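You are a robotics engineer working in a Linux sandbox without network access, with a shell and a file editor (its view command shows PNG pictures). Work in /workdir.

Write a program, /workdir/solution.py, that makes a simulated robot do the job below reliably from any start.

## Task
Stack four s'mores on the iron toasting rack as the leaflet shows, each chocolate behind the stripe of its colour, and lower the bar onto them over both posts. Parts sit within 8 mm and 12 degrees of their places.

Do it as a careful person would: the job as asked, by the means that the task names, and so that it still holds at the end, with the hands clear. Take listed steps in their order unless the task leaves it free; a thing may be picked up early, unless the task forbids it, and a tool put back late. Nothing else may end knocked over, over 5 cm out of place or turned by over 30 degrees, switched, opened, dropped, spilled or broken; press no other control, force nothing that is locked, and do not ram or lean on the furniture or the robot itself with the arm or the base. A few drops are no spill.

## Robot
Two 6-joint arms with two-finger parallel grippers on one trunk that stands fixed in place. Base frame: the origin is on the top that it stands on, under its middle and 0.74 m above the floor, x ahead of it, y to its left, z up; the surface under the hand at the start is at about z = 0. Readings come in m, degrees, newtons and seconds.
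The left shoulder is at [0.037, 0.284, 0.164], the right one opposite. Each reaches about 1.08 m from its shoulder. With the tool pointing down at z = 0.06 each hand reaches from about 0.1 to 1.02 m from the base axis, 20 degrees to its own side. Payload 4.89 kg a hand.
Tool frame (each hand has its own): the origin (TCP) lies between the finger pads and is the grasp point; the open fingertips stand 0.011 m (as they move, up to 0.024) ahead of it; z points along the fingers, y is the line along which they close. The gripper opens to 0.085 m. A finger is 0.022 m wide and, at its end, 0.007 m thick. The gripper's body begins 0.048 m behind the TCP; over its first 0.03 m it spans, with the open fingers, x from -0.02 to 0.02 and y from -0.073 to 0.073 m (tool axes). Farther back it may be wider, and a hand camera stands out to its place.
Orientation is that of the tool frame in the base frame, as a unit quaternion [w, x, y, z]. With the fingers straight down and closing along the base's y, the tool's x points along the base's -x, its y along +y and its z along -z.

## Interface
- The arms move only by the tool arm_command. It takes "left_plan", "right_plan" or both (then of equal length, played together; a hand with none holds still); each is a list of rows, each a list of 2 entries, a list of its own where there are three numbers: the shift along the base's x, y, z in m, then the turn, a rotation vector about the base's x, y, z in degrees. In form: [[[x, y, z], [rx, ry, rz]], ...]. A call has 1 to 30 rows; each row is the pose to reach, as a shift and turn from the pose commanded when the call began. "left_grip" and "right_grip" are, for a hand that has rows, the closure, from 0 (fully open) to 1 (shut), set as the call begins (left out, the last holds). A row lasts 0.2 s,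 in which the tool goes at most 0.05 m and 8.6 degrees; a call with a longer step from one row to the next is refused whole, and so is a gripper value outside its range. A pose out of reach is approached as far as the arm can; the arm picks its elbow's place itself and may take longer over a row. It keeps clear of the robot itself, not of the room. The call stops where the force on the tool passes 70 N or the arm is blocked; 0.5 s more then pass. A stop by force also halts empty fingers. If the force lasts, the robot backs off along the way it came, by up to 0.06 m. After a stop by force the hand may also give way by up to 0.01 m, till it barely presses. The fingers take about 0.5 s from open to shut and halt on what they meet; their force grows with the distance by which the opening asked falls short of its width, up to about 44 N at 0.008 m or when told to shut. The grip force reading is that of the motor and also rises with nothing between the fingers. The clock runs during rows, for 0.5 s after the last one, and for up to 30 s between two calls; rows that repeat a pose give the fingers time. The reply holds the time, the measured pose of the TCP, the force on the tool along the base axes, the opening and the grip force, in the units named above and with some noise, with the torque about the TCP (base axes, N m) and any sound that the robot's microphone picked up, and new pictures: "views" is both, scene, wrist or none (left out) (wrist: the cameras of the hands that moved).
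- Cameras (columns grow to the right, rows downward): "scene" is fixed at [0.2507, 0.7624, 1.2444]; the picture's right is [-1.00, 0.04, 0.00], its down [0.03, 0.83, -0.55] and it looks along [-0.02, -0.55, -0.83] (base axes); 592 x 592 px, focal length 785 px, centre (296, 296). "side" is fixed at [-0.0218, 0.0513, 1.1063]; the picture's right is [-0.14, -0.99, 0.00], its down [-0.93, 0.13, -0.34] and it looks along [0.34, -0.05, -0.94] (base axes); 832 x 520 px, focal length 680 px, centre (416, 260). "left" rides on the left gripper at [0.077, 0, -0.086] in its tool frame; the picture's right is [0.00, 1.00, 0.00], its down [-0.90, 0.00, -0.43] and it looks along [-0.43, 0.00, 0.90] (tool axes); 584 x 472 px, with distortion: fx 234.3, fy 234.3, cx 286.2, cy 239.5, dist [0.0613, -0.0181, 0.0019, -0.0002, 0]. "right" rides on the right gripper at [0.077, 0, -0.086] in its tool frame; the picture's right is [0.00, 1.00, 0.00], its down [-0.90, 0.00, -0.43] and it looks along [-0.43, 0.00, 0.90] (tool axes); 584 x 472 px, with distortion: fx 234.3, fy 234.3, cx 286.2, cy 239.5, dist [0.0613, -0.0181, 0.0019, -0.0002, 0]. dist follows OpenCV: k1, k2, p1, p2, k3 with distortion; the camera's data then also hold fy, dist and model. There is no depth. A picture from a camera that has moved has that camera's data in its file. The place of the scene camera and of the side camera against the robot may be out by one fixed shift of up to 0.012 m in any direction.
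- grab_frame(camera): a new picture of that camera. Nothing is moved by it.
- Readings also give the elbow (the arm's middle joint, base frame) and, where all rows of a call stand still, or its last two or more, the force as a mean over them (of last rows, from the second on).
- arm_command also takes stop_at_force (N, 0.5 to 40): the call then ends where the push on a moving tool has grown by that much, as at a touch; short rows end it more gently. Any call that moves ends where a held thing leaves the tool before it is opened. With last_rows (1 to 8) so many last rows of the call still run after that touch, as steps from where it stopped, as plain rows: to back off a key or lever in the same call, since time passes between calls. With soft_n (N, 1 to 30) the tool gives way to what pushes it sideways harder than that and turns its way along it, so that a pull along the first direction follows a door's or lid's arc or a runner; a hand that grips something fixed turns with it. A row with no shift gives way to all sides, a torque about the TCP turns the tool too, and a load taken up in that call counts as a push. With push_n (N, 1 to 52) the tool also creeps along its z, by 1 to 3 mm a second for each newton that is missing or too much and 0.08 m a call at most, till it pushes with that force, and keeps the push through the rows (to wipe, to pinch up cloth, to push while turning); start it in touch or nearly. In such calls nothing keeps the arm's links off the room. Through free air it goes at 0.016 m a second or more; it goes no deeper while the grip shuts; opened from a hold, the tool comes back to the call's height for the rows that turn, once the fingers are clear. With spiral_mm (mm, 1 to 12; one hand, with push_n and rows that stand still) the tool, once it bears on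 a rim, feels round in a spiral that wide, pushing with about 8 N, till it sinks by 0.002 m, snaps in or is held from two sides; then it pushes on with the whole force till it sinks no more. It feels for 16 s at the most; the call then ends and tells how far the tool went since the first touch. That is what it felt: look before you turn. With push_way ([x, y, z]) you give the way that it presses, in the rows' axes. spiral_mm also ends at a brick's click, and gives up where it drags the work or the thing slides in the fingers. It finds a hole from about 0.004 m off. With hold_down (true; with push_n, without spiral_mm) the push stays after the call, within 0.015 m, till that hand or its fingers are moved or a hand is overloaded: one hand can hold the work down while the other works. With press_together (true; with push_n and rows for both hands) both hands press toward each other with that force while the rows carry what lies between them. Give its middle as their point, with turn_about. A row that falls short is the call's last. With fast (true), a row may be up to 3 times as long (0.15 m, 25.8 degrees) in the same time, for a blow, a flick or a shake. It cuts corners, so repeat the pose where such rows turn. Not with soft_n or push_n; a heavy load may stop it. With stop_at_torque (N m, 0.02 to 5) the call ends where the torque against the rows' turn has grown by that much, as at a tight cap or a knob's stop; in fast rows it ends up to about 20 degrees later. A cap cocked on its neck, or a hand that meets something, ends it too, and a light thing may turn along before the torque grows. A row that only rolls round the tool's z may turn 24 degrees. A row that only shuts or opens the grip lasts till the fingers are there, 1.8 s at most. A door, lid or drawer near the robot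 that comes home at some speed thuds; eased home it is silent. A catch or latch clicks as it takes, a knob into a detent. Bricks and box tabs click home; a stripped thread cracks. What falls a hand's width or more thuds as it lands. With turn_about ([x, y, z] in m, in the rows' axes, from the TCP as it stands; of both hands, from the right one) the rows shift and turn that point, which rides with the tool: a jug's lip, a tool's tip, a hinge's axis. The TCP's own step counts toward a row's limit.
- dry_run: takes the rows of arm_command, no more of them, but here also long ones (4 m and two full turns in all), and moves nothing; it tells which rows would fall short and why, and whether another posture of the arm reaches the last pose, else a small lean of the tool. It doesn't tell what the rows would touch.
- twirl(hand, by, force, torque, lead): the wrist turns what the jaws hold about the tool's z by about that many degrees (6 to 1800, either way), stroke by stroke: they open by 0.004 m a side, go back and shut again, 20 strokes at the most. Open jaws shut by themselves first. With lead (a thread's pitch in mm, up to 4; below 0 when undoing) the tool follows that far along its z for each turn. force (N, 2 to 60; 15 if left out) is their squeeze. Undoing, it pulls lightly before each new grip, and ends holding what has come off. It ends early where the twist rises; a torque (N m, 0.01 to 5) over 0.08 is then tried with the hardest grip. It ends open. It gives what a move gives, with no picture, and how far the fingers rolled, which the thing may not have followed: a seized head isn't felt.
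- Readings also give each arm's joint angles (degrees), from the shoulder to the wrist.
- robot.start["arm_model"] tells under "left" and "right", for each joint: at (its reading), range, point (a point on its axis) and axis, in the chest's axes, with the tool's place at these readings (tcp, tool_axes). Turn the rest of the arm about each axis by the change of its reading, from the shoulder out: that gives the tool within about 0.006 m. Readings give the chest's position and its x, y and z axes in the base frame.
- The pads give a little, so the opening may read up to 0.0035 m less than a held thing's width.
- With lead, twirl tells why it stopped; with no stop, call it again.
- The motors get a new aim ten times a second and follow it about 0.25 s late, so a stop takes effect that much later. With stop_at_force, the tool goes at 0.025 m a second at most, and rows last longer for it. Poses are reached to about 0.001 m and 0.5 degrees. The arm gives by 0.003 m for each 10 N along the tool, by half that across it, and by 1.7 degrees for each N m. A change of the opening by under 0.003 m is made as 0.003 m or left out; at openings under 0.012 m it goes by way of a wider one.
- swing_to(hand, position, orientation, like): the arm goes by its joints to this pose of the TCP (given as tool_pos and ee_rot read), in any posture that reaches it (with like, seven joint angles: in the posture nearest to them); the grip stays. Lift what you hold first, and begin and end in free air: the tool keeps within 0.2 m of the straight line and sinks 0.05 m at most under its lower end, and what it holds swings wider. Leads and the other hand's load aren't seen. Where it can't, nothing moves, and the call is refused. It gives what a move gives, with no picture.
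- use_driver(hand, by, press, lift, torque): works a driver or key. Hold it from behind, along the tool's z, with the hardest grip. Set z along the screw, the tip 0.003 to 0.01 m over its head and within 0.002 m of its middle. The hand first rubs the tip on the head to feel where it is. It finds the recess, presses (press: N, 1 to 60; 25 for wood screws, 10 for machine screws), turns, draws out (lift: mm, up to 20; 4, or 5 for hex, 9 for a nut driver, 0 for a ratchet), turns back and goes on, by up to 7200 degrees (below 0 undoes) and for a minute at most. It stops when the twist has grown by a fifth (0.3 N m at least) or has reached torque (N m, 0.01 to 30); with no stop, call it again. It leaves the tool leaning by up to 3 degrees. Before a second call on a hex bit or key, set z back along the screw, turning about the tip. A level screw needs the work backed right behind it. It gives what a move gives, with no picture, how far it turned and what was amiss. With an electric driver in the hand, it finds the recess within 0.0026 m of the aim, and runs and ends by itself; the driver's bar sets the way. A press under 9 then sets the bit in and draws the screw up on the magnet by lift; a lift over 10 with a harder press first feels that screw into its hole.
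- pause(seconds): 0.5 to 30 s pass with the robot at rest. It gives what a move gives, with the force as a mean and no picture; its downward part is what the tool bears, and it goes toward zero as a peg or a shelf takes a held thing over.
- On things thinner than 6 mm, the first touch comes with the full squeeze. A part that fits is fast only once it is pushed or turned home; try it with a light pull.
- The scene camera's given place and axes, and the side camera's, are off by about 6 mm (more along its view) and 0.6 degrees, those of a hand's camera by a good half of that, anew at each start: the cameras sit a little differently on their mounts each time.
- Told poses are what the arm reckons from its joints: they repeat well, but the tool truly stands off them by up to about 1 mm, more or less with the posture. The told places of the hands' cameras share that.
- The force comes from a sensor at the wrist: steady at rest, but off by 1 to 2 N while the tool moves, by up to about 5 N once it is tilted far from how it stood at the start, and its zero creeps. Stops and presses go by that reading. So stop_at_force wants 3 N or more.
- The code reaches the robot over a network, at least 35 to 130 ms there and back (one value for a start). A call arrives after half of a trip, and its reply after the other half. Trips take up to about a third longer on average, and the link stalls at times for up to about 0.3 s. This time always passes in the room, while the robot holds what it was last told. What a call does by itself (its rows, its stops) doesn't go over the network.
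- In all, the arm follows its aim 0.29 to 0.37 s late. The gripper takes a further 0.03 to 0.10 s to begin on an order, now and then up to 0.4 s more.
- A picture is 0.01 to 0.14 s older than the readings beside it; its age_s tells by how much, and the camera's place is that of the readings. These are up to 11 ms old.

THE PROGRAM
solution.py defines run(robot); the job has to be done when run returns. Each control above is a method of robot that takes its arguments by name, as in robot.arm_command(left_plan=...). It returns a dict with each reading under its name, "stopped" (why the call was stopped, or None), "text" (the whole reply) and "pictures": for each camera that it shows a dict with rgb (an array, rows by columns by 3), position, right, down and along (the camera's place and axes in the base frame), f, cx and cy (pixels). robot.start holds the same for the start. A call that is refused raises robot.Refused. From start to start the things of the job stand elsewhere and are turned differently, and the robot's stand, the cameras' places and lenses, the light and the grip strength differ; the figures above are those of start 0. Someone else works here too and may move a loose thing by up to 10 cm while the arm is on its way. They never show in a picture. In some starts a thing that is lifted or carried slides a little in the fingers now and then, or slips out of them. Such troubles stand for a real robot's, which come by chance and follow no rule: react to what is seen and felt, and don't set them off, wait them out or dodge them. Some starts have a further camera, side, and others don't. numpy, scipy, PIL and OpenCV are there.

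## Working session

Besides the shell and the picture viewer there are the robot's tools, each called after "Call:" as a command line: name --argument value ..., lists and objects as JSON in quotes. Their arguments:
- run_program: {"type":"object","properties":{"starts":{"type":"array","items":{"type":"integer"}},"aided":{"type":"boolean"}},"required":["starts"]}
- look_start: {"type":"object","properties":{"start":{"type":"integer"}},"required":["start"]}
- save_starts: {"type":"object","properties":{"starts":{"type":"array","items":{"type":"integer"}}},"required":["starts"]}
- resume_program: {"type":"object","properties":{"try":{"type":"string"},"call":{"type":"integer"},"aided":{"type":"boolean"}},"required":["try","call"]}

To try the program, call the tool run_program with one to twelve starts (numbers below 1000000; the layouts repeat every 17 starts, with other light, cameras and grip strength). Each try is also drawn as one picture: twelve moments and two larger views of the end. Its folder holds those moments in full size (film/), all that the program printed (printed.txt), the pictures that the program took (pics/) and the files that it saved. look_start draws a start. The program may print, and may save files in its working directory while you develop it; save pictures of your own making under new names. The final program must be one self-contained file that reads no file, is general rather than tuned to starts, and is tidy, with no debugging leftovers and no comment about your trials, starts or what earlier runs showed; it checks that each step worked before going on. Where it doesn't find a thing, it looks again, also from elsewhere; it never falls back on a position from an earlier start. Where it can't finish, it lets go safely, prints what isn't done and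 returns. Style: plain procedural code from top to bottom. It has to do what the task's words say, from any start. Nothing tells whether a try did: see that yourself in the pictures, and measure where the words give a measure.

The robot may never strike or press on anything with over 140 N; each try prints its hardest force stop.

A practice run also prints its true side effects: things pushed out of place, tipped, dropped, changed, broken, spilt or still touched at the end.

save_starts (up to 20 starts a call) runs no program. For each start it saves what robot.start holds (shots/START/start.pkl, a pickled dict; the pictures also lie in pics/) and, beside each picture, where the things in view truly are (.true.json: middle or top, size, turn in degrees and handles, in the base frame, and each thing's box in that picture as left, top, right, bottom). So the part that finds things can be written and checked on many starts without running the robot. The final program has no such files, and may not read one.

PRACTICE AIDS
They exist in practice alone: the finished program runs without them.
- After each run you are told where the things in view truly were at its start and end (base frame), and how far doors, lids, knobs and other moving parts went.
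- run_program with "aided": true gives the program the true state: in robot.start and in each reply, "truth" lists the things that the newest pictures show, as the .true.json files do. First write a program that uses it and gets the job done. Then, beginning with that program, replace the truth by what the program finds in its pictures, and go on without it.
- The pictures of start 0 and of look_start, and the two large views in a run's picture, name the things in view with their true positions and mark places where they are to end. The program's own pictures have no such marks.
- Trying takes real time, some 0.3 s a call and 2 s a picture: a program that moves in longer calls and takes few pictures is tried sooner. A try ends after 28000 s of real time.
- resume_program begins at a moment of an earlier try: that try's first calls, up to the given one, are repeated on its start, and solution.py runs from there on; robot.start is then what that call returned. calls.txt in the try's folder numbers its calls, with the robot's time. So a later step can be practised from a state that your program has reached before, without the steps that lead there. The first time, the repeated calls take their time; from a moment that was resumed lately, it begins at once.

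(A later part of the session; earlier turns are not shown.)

```bash
cd /workdir && cat src/00_head.py src/05_shapes.py src/10_core.py
```

```text
"""Stacks four s'mores on the toasting rack and lowers the bar onto them.

The hand cameras survey the table, and the outlines of the things are fitted to the edges in the pictures. Each
part is looked at before it is gripped, in the hand above its place, and once it has been set down. Whenever a
check fails, the hand lets go safely and the table is surveyed anew.
"""
from functools import partial
from itertools import islice, product

import cv2
import numpy as np
from scipy import fft, ndimage
from scipy.optimize import least_squares, linear_sum_assignment
from scipy.spatial.transform import Rotation


class Trouble(Exception):
    """A step did not go as it should."""


# ---------------------------------------------------------------- the things (sizes in m)

def box(centre, size):
    return np.array(list(product((-0.5, 0.5), repeat=3))) * size + centre


def slab(x, y, length, width, top):
    return box((x, y, top / 2), (length, width, top))


def disc(centre, radius, count=12):
    angles = np.arange(count) * 2 * np.pi / count
    return np.column_stack([np.cos(angles), np.sin(angles), 0 * angles]) * radius + centre


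def lattice(centre, size, spacing=0.007):
    return np.array(list(product(*(np.linspace(-s / 2, s / 2, int(np.ceil(s / spacing)) + 1) for s in size)))) + centre


def barrel(x, profile, count=24):
    return np.vstack([disc((x, 0, z), radius, count) for radius, z in profile])


PLATE_TOP, BOARD_TOP, RAIL_TOP, POST_TOP = 0.006, 0.008, 0.015, 0.075
BAYS = (-0.12, -0.04, 0.04, 0.12)
POSTS = (-0.178, 0.178)
ENDS = np.array([(x, 0, 0) for x in POSTS])
STRIPE_Y = -0.043
WIDTH = {"cracker": 0.056, "chocolate": 0.04, "marshmallow": 0.032, "bar": 0.018}
HEIGHT = {"cracker": 0.0065, "chocolate": 0.007, "marshmallow": 0.03}
LAYERS = ("cracker", "chocolate", "marshmallow", "cracker")
HANDLE_TOP, EYE_TOP = 0.024, 0.01
STACK_TOP = PLATE_TOP + sum(HEIGHT[kind] for kind in LAYERS)
DOTS = list(product((-0.014, 0, 0.014), repeat=2))

# Slabs as x, y, length, width and top. The boards that the food lies on are screwed to the table as a group.
PLATE = (0, -0.005, 0.39, 0.094, PLATE_TOP)
BOARDS = [(0, -0.316, 0.16, 0.17, BOARD_TOP), (0, 0.316, 0.16, 0.17, BOARD_TOP),
          (0.138, -0.23, 0.056, 0.27, BOARD_TOP), (0.138, 0.23, 0.052, 0.29, BOARD_TOP)]
RAILS = ([(x, y, 0.005, 0.148, RAIL_TOP) for x, y in product((-0.058, -0.028, 0.03, 0.06), (-0.316, 0.316))]
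         + [(x, 0.23, 0.005, 0.266, RAIL_TOP) for x in (0.127, 0.149)])
SLABS = {"rack": np.array([PLATE]), "boards": np.array(BOARDS + RAILS)}

# A shape is a list of convex bodies: corners, contrast of the inside, spacing of the points on the outline.
# The rack and the bar have their origin on their underside, the food in its middle.
LIGHT, DARK, ANY = (1 / 3,) * 3, (-1 / 3,) * 3, (0, 0, 0)
SHAPES = {
    "boards": [(slab(*board), ANY, 0.012) for board in BOARDS],
    "rack": [(slab(*PLATE), ANY, 0.008)]
    + [(box((x, STRIPE_Y, PLATE_TOP), (0.04, 0.01, 0)), LIGHT, 0.0025) for x in BAYS],
    "cracker": [(box((0, 0, 0), (0.0556, 0.0556, 0.006)), ANY, 0.004)]
    + [(disc((x, y, 0.00325), 0.0012, 8), DARK, 0.001) for x, y in DOTS],
    "chocolate": [(np.vstack([box((0, 0, -0.0015), (0.04, 0.04, 0.004)), box((0, 0, 0.0035), (0.037, 0.037, 0))]),
                   ANY, 0.002)]
    + [(box((0, 0, 0.003), size), DARK, 0.003) for size in ((0.036, 0.003, 0), (0.003, 0.036, 0))],
    "marshmallow": [(barrel(0, [(0.0132, -0.0154), (0.0156, -0.0112), (0.0161, 0), (0.0156, 0.0112),
                                (0.0132, 0.0154)]), ANY, 0.002)],
    "bar": [(box((0, 0, 0.014), (0.077, 0.018, 0.02)), ANY, 0.003)]
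    + [(box((x, 0, 0.002), (0.13, 0.0166, 0.004)), ANY, 0.003) for x in (-0.105, 0.105)]
    + [(barrel(x, [(0.0116, 0), (0.0116, EYE_TOP)]), ANY, 0.003) for x in POSTS]
    + [(disc((x, 0, EYE_TOP), 0.0048), ANY, 0.002) for x in POSTS],
    "eyes": [(disc((x, 0, EYE_TOP), 0.0048, 24), ANY, 0.0012) for x in POSTS],
    "leaflet": [(np.array([(0, -0.21, 0), (0, 0.21, 0), (0.137, -0.21, 0.265), (0.137, 0.21, 0.265)]), LIGHT, 0.008)],
}


# ---------------------------------------------------------------- poses

def frame(position=(0, 0, 0), rotation=np.eye(3)):
    pose = np.eye(4)
    pose[:3, :3], pose[:3, 3] = rotation, position
    return pose


def turn(x=0.0, y=0.0, z=0.0):
    """Rotation matrix of a rotation vector in degrees."""
    return cv2.Rodrigues(np.radians([x, y, z]).astype(float))[0]


def turn_of(rotation):
    return Rotation.from_matrix(rotation).as_rotvec(degrees=True)


def yaw_of(pose):
    return np.degrees(np.arctan2(pose[1, 0], pose[0, 0]))


def tilt_of(pose):
    """Angle between a thing's own axis and the vertical, 0 to 90 degrees."""
    return np.degrees(np.arccos(min(1.0, abs(pose[2, 2]))))


def roll_of(pose):
    return np.degrees(np.arctan2(pose[2, 1], pose[2, 2]))


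def rolled(angle):
    """A roll of the bar about the middle of its handle."""
    middle = np.array([0, 0, HANDLE_TOP / 2])
    return frame(middle - turn(x=angle) @ middle, turn(x=angle))


def wrap(angle, period=360.0):
    return (angle + period / 2) % period - period / 2


def apply(pose, points):
    return np.asarray(points) @ pose[:3, :3].T + pose[:3, 3]


def shifted(pose, shift):
    return frame(pose[:3, 3] + shift, pose[:3, :3])


def gap(a, b):
    """Level distance between two poses."""
    return np.linalg.norm(a[:2, 3] - b[:2, 3])


def pointing_down(yaw, lean=0.0):
    """Tool axes, leaning about the line along which the fingers close."""
    return turn(z=yaw) @ turn(y=180 + lean)


def raised(pose, height):
    return shifted(pose, (0, 0, height))


def inverse(pose):
    return np.linalg.inv(pose)


def tip_depth(opening):
    """How far the fingertips stand ahead of the TCP."""
    return np.interp(opening, [0.017, 0.034, 0.047, 0.0595, 0.0724, 0.0853],
                     [0.0242, 0.0231, 0.0215, 0.0191, 0.0155, 0.011])


# ---------------------------------------------------------------- pictures

def project(view, points):
    """Pixels of base-frame points; far outside the picture where they can't be seen."""
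    local = (np.asarray(points) - view["pose"][:3, 3]) @ view["pose"][:3, :3]
    depth = np.maximum(local[..., 2], 1e-3)
    x, y = local[..., 0] / depth, local[..., 1] / depth
    k1, k2, p1, p2, k3 = view["dist"]
    r2 = np.minimum(x * x + y * y, 3.0)
    grow = 1 + r2 * (k1 + r2 * (k2 + r2 * k3))
    u = x * grow + 2 * p1 * x * y / (1 + (r2 >= 3) * (x * x + y * y)) + p2 * (r2 + 2 * np.minimum(x * x, 3))
    v = y * grow + 2 * p2 * x * y / (1 + (r2 >= 3) * (x * x + y * y)) + p1 * (r2 + 2 * np.minimum(y * y, 3))
    return np.clip(np.stack([u, v], -1) * view["focal"] + view["centre"], -5000, 5000)


def sample(image, pixels):
    pixels = np.asarray(pixels, np.float32)
    return cv2.remap(image, pixels[..., 0], pixels[..., 1], cv2.INTER_LINEAR)


def blot(view, mask, points, margin=3):
    """Clears the outline of a convex body from a mask."""
    hull = cv2.convexHull(np.round(project(view, points)).astype(np.int32))
    cv2.fillConvexPoly(mask, hull, 0)
    if margin:
        cv2.polylines(mask, [hull], True, 0, 2 * margin)


def make_view(hand, picture, tool, opening, mount):
    """A hand camera's picture with its pose and a mask of what the gripper leaves free."""
    told = frame(picture["position"], np.column_stack([picture[k] for k in ("right", "down", "along")]))
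    rgb = cv2.GaussianBlur(picture["rgb"].astype(np.float32), (0, 0), 0.7)
    view = {"hand": hand, "rgb": rgb, "told": told, "pose": told @ mount, "tool": tool, "dist": picture["dist"],
            "focal": np.array([picture["f"], picture["fy"]]), "centre": np.array([picture["cx"], picture["cy"]])}
    free = np.zeros(rgb.shape[:2], np.float32)
    free[2:-2, 2:-2] = 1
    half, tip = opening / 2, tip_depth(opening)
    for side in (-1, 1):
        pad = [(x, side * y, z) for x in (-0.011, 0.011) for y in (half, half + 0.008) for z in (tip, tip - 0.04)]
        links = [(x, side * y, z) for x in (-0.016, 0.016)
                 for y, z in ((half + 0.002, tip - 0.04), (half + 0.024, tip - 0.037), (0.07, -0.066),
                              (0.06, -0.08), (min(half, 0.012), -0.075))]
        blot(view, free, apply(tool, pad), 2)
        blot(view, free, apply(tool, links), 4)
    blot(view, free, apply(tool, box((0, 0, -0.068), (0.04, 0.07, 0.03))), 4)
    view["free"] = free
    return view


def outline(view, pose, body, spacing):
    """Points on the silhouette of a convex body (in its own frame) and their outward normals in the picture."""
    pixels = project(view, apply(pose, body)).astype(np.float32)
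    corners = cv2.convexHull(pixels, returnPoints=False)[:, 0]
    ahead = np.roll(corners, -1)
    run = np.concatenate([[0], np.cumsum(np.linalg.norm(body[ahead] - body[corners], axis=1))])
    count = max(8, int(run[-1] / spacing))
    along = (np.arange(count) + 0.5) * run[-1] / count
    side = np.minimum(np.searchsorted(run, along, "right") - 1, len(corners) - 1)
    share = ((along - run[side]) / (run[side + 1] - run[side] + 1e-9))[:, None]
    start, edge = body[corners[side]], body[ahead[side]] - body[corners[side]]
    points = start + share * edge
    tangent = project(view, apply(pose, points + 0.02 * edge)) - project(view, apply(pose, points))
    normals = tangent[:, ::-1] * (1, -1)
    return points, normals / (np.linalg.norm(normals, axis=1, keepdims=True) + 1e-9)


def find_edges(view, pose, shape, reach):
    """Looks up to reach pixels to either side of a shape's outlines for the edges in the picture."""
    pieces = [outline(view, pose, body, spacing) for body, _, spacing in shape]
    points, normals = (np.vstack(part) for part in zip(*pieces))
    piece = np.repeat(np.arange(len(shape)), [len(p) for p, _ in pieces])
    inside = np.array([contrast for _, contrast, _ in shape], float)[piece]
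    steps = np.arange(-reach - 1.5, reach + 1.6, 0.5)
    pixels = project(view, apply(pose, points))
    line = pixels[:, None] + steps[:, None] * normals[:, None]
    profile, free = sample(view["rgb"], line), sample(view["free"], line) > 0.99
    fall = (profile[:, :-4] - profile[:, 4:]) / (profile.mean(1, keepdims=True) + 10)
    strength = np.where(inside.any(1)[:, None], (fall * inside[:, None]).sum(2), np.sqrt((fall ** 2).mean(2)))
    middle = strength[:, 1:-1]
    peaks = (middle >= strength[:, :-2]) & (middle > strength[:, 2:]) & free[:, 3:-3] & (middle > 0)
    merit = peaks * np.sqrt(np.abs(middle)) * np.exp(-0.5 * (steps[3:-3] / reach) ** 2)
    rows, best = np.arange(len(points)), merit.argmax(1)
    before, peak, after = (strength[rows, best + k] for k in range(3))
    offset = steps[3:-3][best] + 0.25 * (before - after) / np.minimum(before - 2 * peak + after, -1e-6)
    seen = free[:, len(steps) // 2]
    weight = seen * peaks[rows, best] * np.clip((peak - 0.02) / 0.08, 0, 1)
    return {"points": points, "normals": normals, "piece": piece, "seen": seen, "weight": weight,
            "offset": offset * (weight > 0), "pixels": pixels}


def match(edges, chosen=True):
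    """Share of the visible outline that lies on an edge."""
    hit = edges["weight"] * np.exp(-0.5 * (edges["offset"] / 1.3) ** 2)
    return (hit * chosen).sum() / max((edges["seen"] * chosen).sum(), 1)


def fit(scenes, sigma, reaches, start=0.0):
    """Least-squares parameters that lay shapes on their edges; scenes(d) lists (view, pose, shape)."""
    sigma = np.asarray(sigma, float)
    d = np.zeros(len(sigma)) + start
    for reach in reaches:
        found = [find_edges(view, pose, shape, reach) for view, pose, shape in scenes(d)]

        def across(trial):
            return np.concatenate([((project(view, apply(pose, e["points"])) - e["pixels"]) * e["normals"]).sum(1)
                                   for (view, pose, _), e in zip(scenes(trial), found)])

        slope = np.column_stack([across(d + 0.01 * s) * 100 for s in np.diag(sigma)])
        offset, weight = (np.concatenate([e[k] for e in found]) for k in ("offset", "weight"))
        step = np.zeros(len(d))
        for scale in np.geomspace(reach, max(0.6, reach / 5), 5):
            trust = weight / (1 + ((offset - slope @ step) / scale) ** 2) ** 2
            step = np.linalg.solve(slope.T @ (slope * trust[:, None]) + np.eye(len(d)),
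                                   slope.T @ (offset * trust) - d / sigma)
        d = d + step * sigma
    return d


def nudged(pose, d):
    """A pose shifted along the base axes and turned about its own middle."""
    return frame(pose[:3, 3] + d[:3], turn(*d[3:6]) @ pose[:3, :3])


def fit_pose(views, pose, shape, sigma, reaches=(6, 4, 2, 2)):
    """Refines a pose; sigma tells how far it may be off in x, y, z and in the turns about them."""
    moving = np.flatnonzero(sigma)
    spread = np.eye(6)[:, moving]
    d = fit(lambda d: [(view, nudged(pose, spread @ d), shape) for view in views], np.array(sigma)[moving], reaches)
    return nudged(pose, spread @ d)
```

```bash
cd /workdir && cat src/20_search.py src/30_arms.py
```

```text
# ---------------------------------------------------------------- finding things

# Level of a thing's pattern, level of its origin, size of a cell, least score, most guesses in a picture.
SEARCH = {"rack": (PLATE_TOP, 0, 0.003, 0.9, 1), "bar": (0.004, 0, 0.003, 0.55, 1),
          "leaflet": (0, 0, 0.004, 1.1, 1), "boards": (BOARD_TOP, 0, 0.004, 0.28, 1),
          "cracker": (0.0215, 0.0183, 0.00125, 0.9, 10), "chocolate": (0.021, 0.0185, 0.00125, 0.9, 6),
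          "marshmallow": (0.015, 0.015, 0.002, 0.45, 6)}


def grid_of(span, step):
    ticks = np.arange(-span, span, step)
    return np.stack(np.meshgrid(ticks, ticks, [0], indexing="ij"), -1)[:, :, 0]


def laid_out(view, points):
    """The colours that a picture has at a grid of points, and where they hold."""
    pixels = project(view, points)
    return sample(view["rgb"], pixels), sample(view["free"], pixels) > 0.99


def edge_field(colours, valid):
    """Edges as a doubled angle, of length near one wherever the contrast is clear."""
    level = cv2.blur(colours, (5, 5)) + 10
    gx, gy = (cv2.Sobel(colours, -1, *order) / (8 * level) for order in ((0, 1), (1, 0)))
    energy = (gx * gx + gy * gy).mean(2)
    field = np.dstack([(gx * gx - gy * gy).mean(2), (2 * gx * gy).mean(2)]) / (energy + 0.03 ** 2)[..., None]
    return field * cv2.erode(valid.astype(np.uint8), np.ones((5, 5)))[..., None]


def mark_field(colours, valid, size, sign, contrast):
    """Marks narrower than size cells that are darker (sign -1) or lighter (1) than what surrounds them."""
    grey = sign * np.log(colours.mean(2) + 10)
    marks = cv2.morphologyEx(grey, cv2.MORPH_TOPHAT, np.ones((size, size), np.uint8))
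    return np.minimum(marks / contrast, 1) * cv2.erode(valid.astype(np.uint8), np.ones((size + 2, size + 2)))


def rectangle(length, width, middle=(0, 0), count=120):
    """Points on a rectangle's sides with the angle of each side's normal."""
    corners = np.array([(1, -1), (1, 1), (-1, 1), (-1, -1), (1, -1)]) * (length / 2, width / 2) + middle
    return np.array([(*point, side * np.pi / 2) for side in range(4) for point in np.linspace(
        corners[side], corners[side + 1], max(2, round(count * (width, length)[side % 2] / (2 * length + 2 * width))))])


def best_places(score, grid, apart, least, count):
    """Cells of the highest separate peaks of a score."""
    size = 2 * round(apart / (grid[1, 0, 0] - grid[0, 0, 0])) + 1
    rows, columns = np.nonzero((score >= cv2.dilate(score, np.ones((size, size)))) & (score > least))
    order = np.argsort(-score[rows, columns])[:count]
    return list(zip(rows[order], columns[order]))


def vote(field, step, sides, marks, yaws):
    """Best score and yaw in each cell for a flat pattern of sides and weighted marks."""
    half = int(np.linalg.norm(np.vstack([sides, marks])[:, :2], axis=1).max() / step) + 4
    size = [cv2.getOptimalDFTSize(max(count, half + 1) + half) for count in field.shape[:2]]
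    spectra = fft.rfft2(np.moveaxis(field, 2, 0).astype(np.float32), size)
    spectra *= ndimage.fourier_gaussian(np.ones(spectra.shape[1:]), 0.6, size[1])
    best, best_yaw = np.full(field.shape[:2], -9, np.float32), np.zeros(field.shape[:2])
    for yaw in yaws:
        doubled, kernels = 2 * (sides[:, 2] + np.radians(yaw)), np.zeros((3, *size), np.float32)
        for kernel, points, weights in zip(kernels, (sides, sides, marks),
                                           (np.cos(doubled) / len(sides), np.sin(doubled) / len(sides), marks[:, 2])):
            np.add.at(kernel, tuple(np.round(-turn(z=yaw)[:2, :2] @ points[:, :2].T / step).astype(int)), weights)
        score = fft.irfft2((spectra * fft.rfft2(kernels)).sum(0), size)[:len(best), :len(best.T)]
        best_yaw[score > best] = yaw
        best = np.maximum(best, score)
    return best, best_yaw


def weighted(plus, minus):
    return np.array([(*p, 1 / len(plus)) for p in plus] + [(*p, -1 / len(minus)) for p in minus])


def round_score(view, field, grid):
    """How well the silhouette of a standing marshmallow fits each cell."""
    step = grid[1, 0, 0] - grid[0, 0, 0]
    slant = (grid[..., :2] - view["pose"][:2, 3]) / (view["pose"][2, 3] - grid[0, 0, 2])
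    cells = np.dstack(np.indices(grid.shape[:2]))
    field = cv2.GaussianBlur(field, (0, 0), 0.8)
    votes = []
    for normal in disc((0, 0, 0), 1, 24)[:, :2]:
        sweep = np.clip(4 * (slant @ normal), -1, 1)[..., None] * slant
        found = sample(field, (cells + (0.016 * normal + 0.012 * sweep) / step)[..., ::-1])
        votes.append(found @ np.float32([normal[0] ** 2 - normal[1] ** 2, 2 * normal[0] * normal[1]]))
    return np.mean(votes, 0)


def pattern(kind, view, colours, valid):
    """How a flat thing looks from above: its marks in the picture, its sides, its weighted marks, its yaws."""
    if kind == "cracker":
        between = list(product((-0.021, -0.007, 0.007, 0.021), repeat=2))
        return (mark_field(colours, valid, 5, -1, 0.08), rectangle(0.055, 0.055), weighted(DOTS, between),
                np.arange(0, 90, 6))
    if kind == "chocolate":
        groove = np.linspace(-0.016, 0.016, 12)
        marks = weighted([(t, 0) for t in groove] + [(0, t) for t in groove],
                         list(product((-0.013, -0.007, 0.007, 0.013), repeat=2)))
        return mark_field(colours, valid, 7, -1, 0.2), rectangle(0.039, 0.039), marks, np.arange(0, 90, 7.5)
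    if kind == "rack":
        along = [x + t for x in BAYS for t in np.linspace(-0.014, 0.014, 5)]
        brackets = [(x + a, b) for x in BAYS for a, b in product((-0.03, 0.03), repeat=2)]
        marks = weighted(brackets + [(x, STRIPE_Y) for x in along], [(x, -STRIPE_Y - 0.008) for x in along])
        return (mark_field(colours, valid, 7, 1, 0.3), rectangle(0.39, 0.094, (0, -0.005), 300), marks,
                np.arange(0, 360, 2.5))
    if kind == "bar":
        eyes = [(x + 0.0115 * np.cos(a), 0.0115 * np.sin(a), a) for x in POSTS for a in np.arange(0, 6.28, 0.16)]
        marks = weighted([(x, 0) for x in POSTS], [(x, 0) for x in BAYS]) * (1, 1, 0.3)
        return (mark_field(colours, valid, 5, -1, 0.5), np.vstack([rectangle(0.33, 0.0166, count=200), eyes]), marks,
                np.arange(0, 180, 1.5))
    if kind == "boards":
        sides = np.vstack([rectangle(length, width, (x, y)) for x, y, length, width, _ in BOARDS])
        return valid, sides, np.zeros((1, 3)), np.arange(-9, 10, 1.5)
    foot = np.linspace(-0.21, 0.21, 100)
    beside = [(0.012, side * y) for side in (-1, 1) for y in np.linspace(0.225, 0.26, 20)]
    white = np.minimum(colours.min(2) / np.percentile(view["rgb"].min(2), 95), 1) * valid
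    return (white, np.column_stack([0 * foot, foot, 0 * foot]),
            weighted([(0.012, y) for y in foot], [(-0.012, y) for y in foot] + beside), np.arange(-45, 45, 2))


def guesses(view, kind, plane, span, whole=1.0):
    """Scores and rough poses of things of a kind that one picture may show on a plane, whole or in part."""
    level, middle, step, least, count = SEARCH[kind]
    grid = grid_of(span, step)
    points = apply(plane, grid + (0, 0, level - middle))
    colours, valid = laid_out(view, points)
    field = edge_field(colours, valid)
    if kind == "marshmallow":
        score, yaw = round_score(view, field, points), np.zeros(valid.shape)
    else:
        marked, *rest = pattern(kind, view, colours, valid)
        score, yaw = vote(np.dstack([field, marked]), step, *rest)
    return [(score[cell], view, plane @ frame(grid[cell], turn(z=yaw[cell])))
            for cell in best_places(score, grid, 0.02, whole * least, count)]


def level_guesses(views, kind, lift=0.0, known=()):
    """Guesses for things that lie level, at their usual height or that much above it."""
    planes = [frame((*view["pose"][:2, 3], SEARCH[kind][1] + lift)) for view in views]
    return [guess for view, plane in zip(views, planes) for guess in guesses(
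        uncovered(view, known, plane, kind), kind, plane, min(0.45, 1.4 * view["pose"][2, 3]))]


def guesses_near(views, kind, place, known):
    """The best guesses for a piece of food that lies near a place, at any tilt."""
    tilts = [(0, 1)] + [(20, 8), (40, 12), (60, 16), (78, 20)] * (kind != "marshmallow")
    planes = [frame(place, turn(*axis)) @ frame((0, 0, lift))
              for tilt, count in tilts for axis in disc((0, 0, 0), tilt, count) for lift in (-0.012, 0, 0.012)]
    guessed = [guess for view, plane in product(views, planes) if facing(view, plane)
               for guess in guesses(uncovered(view, known, plane, kind), kind, plane, 0.06, 0.7)]
    return best_first([guess for guess in guessed if apart(guess[2], kind, known)])[:60]


def best_first(guessed):
    return sorted(guessed, key=lambda guess: -guess[0])


def facing(view, pose):
    """Whether a view has more than a glancing look at the upper face of a flat part."""
    sight = view["pose"][:3, 3] - pose[:3, 3]
    return sight @ pose[:3, 2] > 0.3 * np.linalg.norm(sight)


def showing(views, pose, kind, share=None):
    """The views in which the gripper and the picture's border leave enough of a thing free."""
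    share = share or (0.5 if kind in HEIGHT else 0.3)
    points = apply(pose, np.vstack([body for body, _, _ in SHAPES[kind]]))
    return [view for view in views if sample(view["free"], project(view, points)[None]).mean() >= share]


def masked(view, bodies):
    """A view in which some things, given as kind and pose, are left out."""
    free = view["free"].copy() if bodies else view["free"]
    for kind, pose in bodies:
        for body, inside, _ in SHAPES[kind]:
            if inside != DARK:
                blot(view, free, apply(pose, body))
    return dict(view, free=free)


def uncovered(view, bodies, pose, kind):
    """A view without those of some things that may hide a part, as they lie between it and the camera."""
    sight = view["pose"][:3, 3] - pose[:3, 3]
    ahead = sight / np.linalg.norm(sight) if kind == "marshmallow" else pose[:3, 2] * np.sign(pose[:3, 2] @ sight)
    return masked(view, [(name, other) for name, other in bodies if (other - pose)[:3, 3] @ ahead > 0.012])


def clear_views(views, bodies, pose, kind, share=None):
    """The views that show a part in spite of some other things, with those left out."""
    views = [uncovered(view, bodies, pose, kind) for view in showing(views, pose, kind, share)]
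    return showing(views, pose, kind, share)


def likeness(view, pose, kind):
    """How well a thing's outline, and its marks if they can be seen, lie on the edges in a picture, 0 to 1."""
    edges = find_edges(view, pose, SHAPES[kind], 2)
    if kind not in ("cracker", "chocolate"):
        return match(edges)
    rim = match(edges, edges["piece"] == 0)
    return np.sqrt(rim * match(edges, edges["piece"] > 0)) if facing(view, pose) else rim


def stands_out(view, pose):
    """How far a marshmallow's outline is lighter inside than outside, 0 to 1."""
    points, _ = outline(view, pose, SHAPES["marshmallow"][0][0], 0.003)
    inside, outside = sample(view["rgb"], project(view, apply(pose, [0.8 * points, 1.2 * points]))).mean(2)
    return min(1.0, np.mean(inside > outside + 5) / 0.8)


def quality(views, pose, kind):
    """A thing's likeness in the two views that show it best."""
    return np.mean(sorted(likeness(view, pose, kind) for view in views)[-2:])


def levelled(pose):
    return frame(pose[:3, 3], turn(z=yaw_of(pose)))


def slide_to_fit(views, pose, kind, reaches):
    """Refines a pose along the table only."""
    round_one = kind == "marshmallow" and tilt_of(pose) < 1
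    return fit_pose(views, pose, SHAPES[kind], (0.004, 0.004, 0, 0, 0, 0 if round_one else 4), reaches)


def best_fit(views, pose, kind, radius, reaches=(8, 5, 3, 2)):
    """Quality and pose of the best fit along the table; while none is good, it starts from farther round the pose."""
    tried = []
    for ring, count in ((0, 1), (0.006, 6), (0.013, 10), (0.02, 14)):
        if ring <= radius and max((score for score, _ in tried), default=0) < 0.75:
            fits = [slide_to_fit(views, shifted(pose, shift), kind, reaches) for shift in disc((0, 0, 0), ring, count)]
            tried += [(quality(views, fitted, kind), fitted) for fitted in fits]
    return max(tried, key=lambda entry: entry[0] - 12 * min(gap(entry[1], pose), 0.008))


def settle(views, pose, kind):
    """Fits a piece of food in all directions; where it stands level or on a known top, it is held to that."""
    pose = fit_pose(views, pose, SHAPES[kind], (0.004, 0.004, 0.004, 8, 8, 8), (3, 2))
    if tilt_of(pose) < (11 if kind == "marshmallow" else 5):
        pose = fit_pose(views, levelled(pose), SHAPES[kind], (0.004, 0.004, 0.004, 0, 0, 4), (2,))
        off = min(np.array([0, BOARD_TOP, RAIL_TOP]) + HEIGHT[kind] / 2 - pose[2, 3], key=abs)
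        if abs(off) < 0.002:
            pose = slide_to_fit(views, shifted(pose, (0, 0, off)), kind, (2,))
    return pose


def tinted(views, points, kind):
    """How far the views show each of a grid of points white, for a marshmallow, or else warm in colour."""
    colours, valid = map(np.array, zip(*(laid_out(view, points) for view in views)))
    tint = colours.min(-1) / 255 if kind == "marshmallow" else 1 - (colours[..., 2] + 10) / (colours[..., 0] + 10)
    return (np.maximum(tint, 0) * valid).sum(0) / (valid.sum(0) + 1)


def on_table(pose):
    return frame((*pose[:2, 3], 0), turn(z=yaw_of(pose)))


def at_handle(views, pose):
    """A rough pose of the bar, shifted to where the wood of its handle is seen."""
    grid = grid_of(0.2, 0.003)
    wood = tinted(views, apply(pose, grid + (0, 0, HANDLE_TOP / 2)), "bar")
    score = cv2.blur(wood, (5, 25)) - cv2.blur(wood, (5, 45)) - 10 * np.maximum(np.abs(grid[..., 1]) - 0.027, 0)
    return pose @ frame(grid[np.unravel_index(score.argmax(), score.shape)])


def settle_bar(views, pose):
    """Fits the bar in all directions, also as lying on either side; level on the table, it is held to that."""
    refine = partial(fit_pose, views, shape=SHAPES["bar"], sigma=(0.005, 0.005, 0.005, 15, 15, 3), reaches=(8, 5, 3, 2))
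    tried = [refine(pose)]
    if quality(views, tried[0], "bar") < 0.8:
        handle = at_handle(views, on_table(pose))
        tried += [refine(handle @ frame((0, y, 0)) @ rolled(roll)) for y in (-0.008, 0, 0.008) for roll in (90, -90)]
    pose = max(tried, key=lambda trial: sum(likeness(view, trial, "bar") for view in views))
    if tilt_of(pose) < 8 and apply(pose, ENDS)[:, 2].max() < 0.012:
        return slide_to_fit(views, on_table(pose), "bar", (3, 2))
    return pose


def work_out(views, view, guess, kind):
    """Makes a pose that fits all views of a guess from one view."""
    shape, eye = SHAPES[kind], view["pose"][:3, 3]
    if kind not in HEIGHT:
        sigma = (0.01, 0.01, 0.01, 3, 3, 3) if guess[2, 3] > 0 else (0.01, 0.01, 0, 0, 0, 3)
        pose = fit_pose(views, guess, shape, sigma, (12, 8, 5, 3, 2))
        return settle_bar(views, pose) if kind == "bar" else pose
    ray = (guess[:3, 3] - eye) / (guess[2, 3] - eye[2])
< truncated lines 287-344 >
...ack, grid + (0, 0, 0.02))
    score = cv2.blur(tinted([masked(view, known) for view in views], points, kind), (7, 7))
    return [frame(points[cell]) for cell in best_places(score, grid, 0.025, 0.1, 3)]


def brightness(views, pose, points):
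    """Lightness of a patch in the view that has the least glare on it."""
    pixels = [(view, project(view, apply(pose, points))[None]) for view in views]
    return min((np.median(sample(view["rgb"], at)[..., 1]) for view, at in pixels
                if sample(view["free"], at).min() > 0.99), default=np.nan)


# ---------------------------------------------------------------- room for the arms and hands

SIDE = {"left": 1, "right": -1}
WIDE_OPEN = 0.085
ROWS = 28

# Points on the things, for keeping the hand clear of them.
SOLIDS = {
    "rack": np.vstack([lattice((x, 0, POST_TOP / 2), (0.007, 0.007, POST_TOP)) for x in POSTS]),
    "cracker": lattice((0, 0, 0), (0.056, 0.056, 0.0065)),
    "chocolate": lattice((0, 0, 0), (0.04, 0.04, 0.007)),
    "marshmallow": barrel(0, [(0.006, -0.015), (0.013, -0.015), (0.016, -0.009), (0.016, 0), (0.016, 0.009),
                              (0.013, 0.015), (0.006, 0.015)], 16),
    "bar": np.vstack([lattice((0, 0, 0.014), (0.077, 0.018, 0.02)), lattice((0, 0, 0.004), (0.34, 0.0166, 0))]
                     + [barrel(x, [(0.0116, 0.004), (0.0116, EYE_TOP), (0.005, EYE_TOP)], 12) for x in POSTS]),
    "leaflet": lattice((0, 0, 0.15), (0, 0.42, 0.3), 0.012) @ turn(y=27).T,
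    "wall": lattice((0, 0, 0.3), (0, 1.6, 0.6), 0.04),
    "trunk": lattice((0.04, 0, 0.058), (0.08, 0.09, 0.116), 0.015),
}


def arm_foot(hand):
    return np.array([0.06, 0.42 * SIDE[hand], 0.164])


def strain(hand, tool):
    """How near a pose is to the arm's limits, the trunk and the other arm: 0 if easy, infinite if out of bounds."""
    wrist = tool[:3, 3] - 0.242 * tool[:3, 2] - arm_foot(hand)
    pan = np.arctan2(wrist[1], wrist[0]) + SIDE[hand] * np.arcsin(0.134 / max(np.hypot(*wrist[:2]), 0.135))
    ahead = np.array([np.cos(pan), np.sin(pan), 0])
    link = tool[2, 2] * -ahead + (0, 0, tool[:3, 2] @ ahead)
    link /= np.linalg.norm(link)
    forearm = wrist - 0.1 * link
    near, roll = forearm @ ahead, np.degrees(np.arctan2(tool[:3, 1] @ link, -tool[:3, 0] @ link))
    flange = tool[:3, 3] - 0.15 * tool[:3, 2]
    parked_shoulder = (0.115, -0.333 * SIDE[hand], 0.235)
    used = np.array([(0.17 - near) / 0.065, (np.hypot(near, forearm[2]) - 0.76) / 0.045, (abs(roll) - 140) / 27,
                     (abs(np.degrees(pan)) - 65) / 60, (0.26 - np.linalg.norm(flange - parked_shoulder)) / 0.075,
                     (0.15 - np.hypot(*flange[:2])) / 0.08])
    return np.inf if used.max() > 1 else 3 * (np.maximum(used, 0) ** 2).sum()


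def hand_boxes(width, opening):
    """Lowest and highest corners of the boxes that hold one half of a hand that closes from opening to width."""
    tip = tip_depth(width)
    return np.array([[(-0.011, width / 2, tip - 0.033), (0.011, opening / 2 + 0.008, tip)],
                     [(-0.016, width / 2, tip - 0.05), (0.016, opening / 2 + 0.026, tip - 0.033)],
                     [(-0.02, width / 2, -0.048), (0.02, min(opening / 2 + 0.04, 0.073), tip - 0.05)],
                     [(-0.02, 0, -0.08), (0.02, 0.073, -0.048)],
                     [(-0.057, 0, -0.125), (0.1, 0.028, -0.075)],
                     [(-0.048, 0, -0.3), (0.048, 0.048, -0.08)]])


def clearance(tool, boxes, points):
    """Least distance from the hand to the points, and from all but the pads to what lies flat on the table."""
    local = (points - tool[:3, 3]) @ tool[:3, :3]
    local[:, 1] = np.abs(local[:, 1])
    local = local[(np.abs(local[:, :2]) < np.abs(boxes[..., :2]).max((0, 1)) + 0.03).all(1)]
    outside = np.maximum(boxes[:, 0] - local[:, None], local[:, None] - boxes[:, 1]).max(2)
    corners = boxes[1:6] * tool[2, :3]
    corners[..., 1] = -np.abs(corners[..., 1])
    return min(outside.min(initial=0.03), tool[2, 3] + corners.min(1).sum(1).min() - RAIL_TOP)


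def stacked(world):
    """Kind and pose of each part on the rack."""
    return [(part["kind"], world["rack"] @ part["seat"]) for stack in world["stacks"] for part in stack]


def tops(world):
    """Kind and pose of the crackers that top the finished stacks."""
    return [(kind, pose) for kind, pose in stacked(world) if pose[2, 3] > STACK_TOP - 0.008]


def lying(things):
    """Kind and pose of each of some things whose pose is known."""
    return [(thing["kind"], thing["pose"]) for thing in things if thing["pose"] is not None]


def food(world):
    return stacked(world) + lying(world["loose"])


def solid_points(bodies):
    return np.vstack([np.empty((0, 3))] + [apply(pose, SOLIDS[kind]) for kind, pose in bodies if pose is not None])


def wall(world):
    """The pose of the nearest wall that there may be, just behind the leaflet's stand; None till that is seen."""
    return None if world["leaflet"] is None else frame((world["leaflet"][0, 3] + 0.2, 0, 0))


def obstacles(world, without=None):
    """Points on all that a hand has to keep clear of, and under the tops of the stacks, where it can't come down."""
    fixed = [("rack", world["rack"]), ("leaflet", world["leaflet"]), ("wall", wall(world)), ("trunk", frame())]
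    eaves = [(kind, raised(pose, -0.018)) for kind, pose in tops(world)]
    others = [thing for thing in world["loose"] + [world["bar"]] if thing is not without]
    return solid_points(fixed + stacked(world) + eaves + lying(others))


def floor_under(world, points):
    """The height of the table, the rack's plate, a board or a rail under each point."""
    heights = np.zeros(len(points))
    for kind, slabs in SLABS.items():
        if world[kind] is not None:
            inside = np.abs(apply(inverse(world[kind]), points)[:, None, :2] - slabs[:, :2]) < slabs[:, 2:4] / 2 + 0.001
            heights = np.maximum(heights, (inside.all(2) * slabs[:, 4]).max(1))
    return heights


def covered(pose, kind, points, margin=0.002):
    """Whether something lies in the upper half of a part at this pose, or straight above it."""
    pose = frame(pose[:3, 3]) if kind == "marshmallow" else pose
    local = apply(inverse(pose), points)
    height = local[:, 2] / max(pose[2, 2], 0.1)
    reach = np.linalg.norm(local[:, :2] - np.outer(height, pose[2, :2]), 2 if kind == "marshmallow" else np.inf, axis=1)
    return bool(((height > 0) & (reach < WIDTH[kind] / 2 + margin)).any())


# ---------------------------------------------------------------- moving

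def tool_pose(world, hand):
    w, x, y, z = world["now"][hand + "_ee_rot"]
    return frame(world["now"][hand + "_tool_pos"], Rotation.from_quat([x, y, z, w]).as_matrix())


def rows_of(start, path):
    """The poses as shifts and turns from start; a turn goes on beyond 180 degrees where the path does."""
    rows, twist = [], np.zeros(3)
    for pose in path:
        short = turn_of(pose[:3, :3] @ start[:3, :3].T)
        long = short - 360 * short / (np.linalg.norm(short) + 1e-9)
        twist = min((short, long), key=lambda way: np.linalg.norm(way - twist))
        rows.append([(pose[:3, 3] - start[:3, 3]).tolist(), twist.tolist()])
    return rows


def follow(world, paths, opening=None, **options):
    """Takes each hand along its poses; tells why the arms were stopped, if they were."""
    starts = {hand: tool_pose(world, hand) for hand in paths}
    count = max(len(path) for path in paths.values())
    paths = {hand: path + path[-1:] * (count - len(path)) for hand, path in paths.items()}
    for first in range(0, count, ROWS):
        orders = {hand + "_plan": rows_of(starts[hand], path[first:first + ROWS]) for hand, path in paths.items()}
        if opening is not None and first == 0:
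            orders.update({hand + "_grip": 1 - opening / WIDE_OPEN for hand in paths})
        world["now"].update(world["robot"].arm_command(**orders, **options))
        if world["now"]["stopped"]:
            return world["now"]["stopped"]
        starts = {hand: path[:first + ROWS][-1] for hand, path in paths.items()}
    return None


def move(world, paths, opening=None):
    """Follows the paths through free air and checks that the hands got there."""
    stopped = follow(world, {hand: path + path[-1:] * 2 for hand, path in paths.items()}, opening)
    if stopped:
        raise Trouble(f"the arm was {stopped}")
    for hand, path in paths.items():
        reached = tool_pose(world, hand)
        if (np.linalg.norm(reached[:3, 3] - path[-1][:3, 3]) > 0.006
                or np.linalg.norm(turn_of(reached[:3, :3] @ path[-1][:3, :3].T)) > 3):
            world["refused"].append((hand, path[-1]))
            raise Trouble(f"the {hand} arm fell short")


def refused(world, hand, tool):
    """Whether this arm could not reach such a pose before."""
    return any(hand == who and gap(tool, pose) < 0.015 and np.abs(tool - pose)[:3, :3].max() < 0.1
               for who, pose in world["refused"])


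def look(world, hand):
    picture = world["robot"].grab_frame(camera=hand)["pictures"][hand]
    mount = world["mounts"].get(hand, frame())
    return make_view(hand, picture, tool_pose(world, hand), world["now"][hand + "_grip_width"], mount)


def straight(a, b, step=0.02):
    """Poses on the line from a to b."""
    shift, twist = b[:3, 3] - a[:3, 3], turn_of(b[:3, :3] @ a[:3, :3].T)
    count = int(np.ceil(max(np.linalg.norm(shift) / step, np.linalg.norm(twist) / max(4, 180 * step), 1)))
    return [frame(a[:3, 3] + shift * t, turn(*(twist * t)) @ a[:3, :3]) for t in np.arange(1, count + 1) / count]


def sweep(hand, a, b, extra_turn):
    """Poses from a to b on a curve round the arm's foot, starting and ending gently."""
    def numbers(pose):
        x, y, z = pose[:3, 3] - arm_foot(hand)
        swing = np.cross((0, 0, -1), pose[:3, 2])
        swing *= np.degrees(np.arccos(min(1, -pose[2, 2]))) / (np.linalg.norm(swing) + 1e-9)
        heading = yaw_of(turn(*-swing) @ pose[:3, :3] @ pointing_down(0).T)
        return np.array([np.hypot(x, y), np.arctan2(y, x), z, heading, *swing])

    def pose_of(radius, bearing, z, heading, *swing):
        return frame(arm_foot(hand) + (radius * np.cos(bearing), radius * np.sin(bearing), z),
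                     turn(*swing) @ pointing_down(heading))

    start = numbers(a)
    change = numbers(b) - start
    change[3] = wrap(change[3]) - np.sign(wrap(change[3])) * extra_turn
    length = np.linalg.norm(change[:3] * (1, start[0] + max(change[0], 0), 1))
    count = int(np.ceil(max(length / 0.04, (abs(change[3]) + np.linalg.norm(change[4:])) / 6.3, 1))) + 3
    pace = np.minimum(np.minimum(np.arange(count), np.arange(count)[::-1]) + 1, 4)
    return [pose_of(*(start + change * share)) for share in np.cumsum(pace) / pace.sum()]


def route(world, hand, a, b, boxes, without=None, bend=lambda pose: pose):
    """A path from a up, over the things on the table, and down to b."""
    points = obstacles(world, without)
    for level, extra_turn in product((0.1, 0.125, 0.15, 0.2, 0.26, 0.33), (0, 360)):
        up, over = (raised(pose, max(0, level - pose[2, 3])) for pose in (a, b))
        corners = [up] + [bend(pose) for pose in sweep(hand, up, over, extra_turn)]
        across = [pose for pair in zip(corners, corners[1:]) for pose in straight(*pair, 0.044)]
        if all(strain(hand, pose) < np.inf and clearance(pose, boxes, points) > 0.014 for pose in across[2:-2]):
            return straight(a, up) + across + straight(over, b)
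    return None


def thinned(path):
    return [path[k] for k in np.linspace(0, len(path) - 1, 12).astype(int)]


def passable(world, hand, path):
    """Whether an arm could follow some poses from where it stands."""
    rows = rows_of(tool_pose(world, hand), path)
    return "fall short" not in world["robot"].dry_run(**{hand + "_plan": rows})["text"]


def open_route(world, hand, goal):
    return route(world, hand, tool_pose(world, hand), goal, hand_boxes(0.03, WIDE_OPEN))


def travel(world, goals, opening=None):
    """Takes empty hands to their goals."""
    paths = {hand: open_route(world, hand, goal) for hand, goal in goals.items()}
    if None in paths.values():
        raise Trouble("there is no clear way for the arm")
    move(world, paths, opening)


def look_from(world, goals, opening=WIDE_OPEN):
    travel(world, goals, opening)
    return [look(world, hand) for hand in goals]


def rise(world, hand):
    """Lifts a hand straight up above all that stands on the table."""
    tool = tool_pose(world, hand)
    follow(world, {hand: straight(tool, raised(tool, max(0.36 - tool[2, 3], 0)))})


def park(world, hand):
    """Takes a hand out of the way; where no route leads there, it is lifted clear and goes by its joints."""
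    robot, goal = world["robot"], frame((0.36, 0.5 * SIDE[hand], 0.55), pointing_down(0))
    if np.linalg.norm(tool_pose(world, hand)[:3, 3] - goal[:3, 3]) < 0.02:
        return
    try:
        travel(world, {hand: goal})
    except Trouble:
        rise(world, hand)
        world["now"].update(robot.swing_to(hand=hand, position=goal[:3, 3].tolist(), orientation=[0, 0, 1, 0],
                                           like=list(robot.start[hand + "_joint angles"])))


def take_turn(world, hand):
    """Gives one hand the table to itself."""
    park(world, "left" if hand == "right" else "right")
    world["hand"] = hand


def look_around(world, place):
    """Close views of a place from up to four sides."""
    points, stations = obstacles(world), {hand: [] for hand in SIDE}
    for hand, yaw in product(SIDE, (-135, -45, 45, 135)):
        tools = (frame(place, pointing_down(yaw, lean)) @ frame((0, 0, -0.115)) for lean in (-12, 0, 15))
        stations[hand] += [tool for tool in tools if strain(hand, tool) < 2 and not refused(world, hand, tool)
                           and clearance(tool, hand_boxes(0.03, WIDE_OPEN), points) > 0.014][:1]
    hand = max(SIDE, key=lambda hand: len(stations[hand]) + SIDE[hand] * place[1])
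    take_turn(world, hand)
    views = []
    for tool in stations[hand]:
        path = open_route(world, hand, tool)
        if path and passable(world, hand, thinned(path)):
            views += look_from(world, {hand: tool})
    return views


def lower(world, hand, goal):
    """Comes down to a pose slowly, stopping at a touch; gives the height that is left."""
    start = tool_pose(world, hand)
    over = raised(goal, max(start[2, 3] - goal[2, 3], 0))
    follow(world, {hand: straight(start, over, 0.004) + straight(over, goal, 0.0018) + [goal]}, stop_at_force=3.5)
    return tool_pose(world, hand)[2, 3] - goal[2, 3]


def lift(world, hand, height):
    tool = tool_pose(world, hand)
    move(world, {hand: straight(tool, raised(tool, height), 0.01)})


def set_fingers(world, hand, opening):
    """Asks for an opening and gives the one that the fingers reach."""
    follow(world, {hand: [tool_pose(world, hand)] * 2}, opening)
    return world["now"][hand + "_grip_width"]
```

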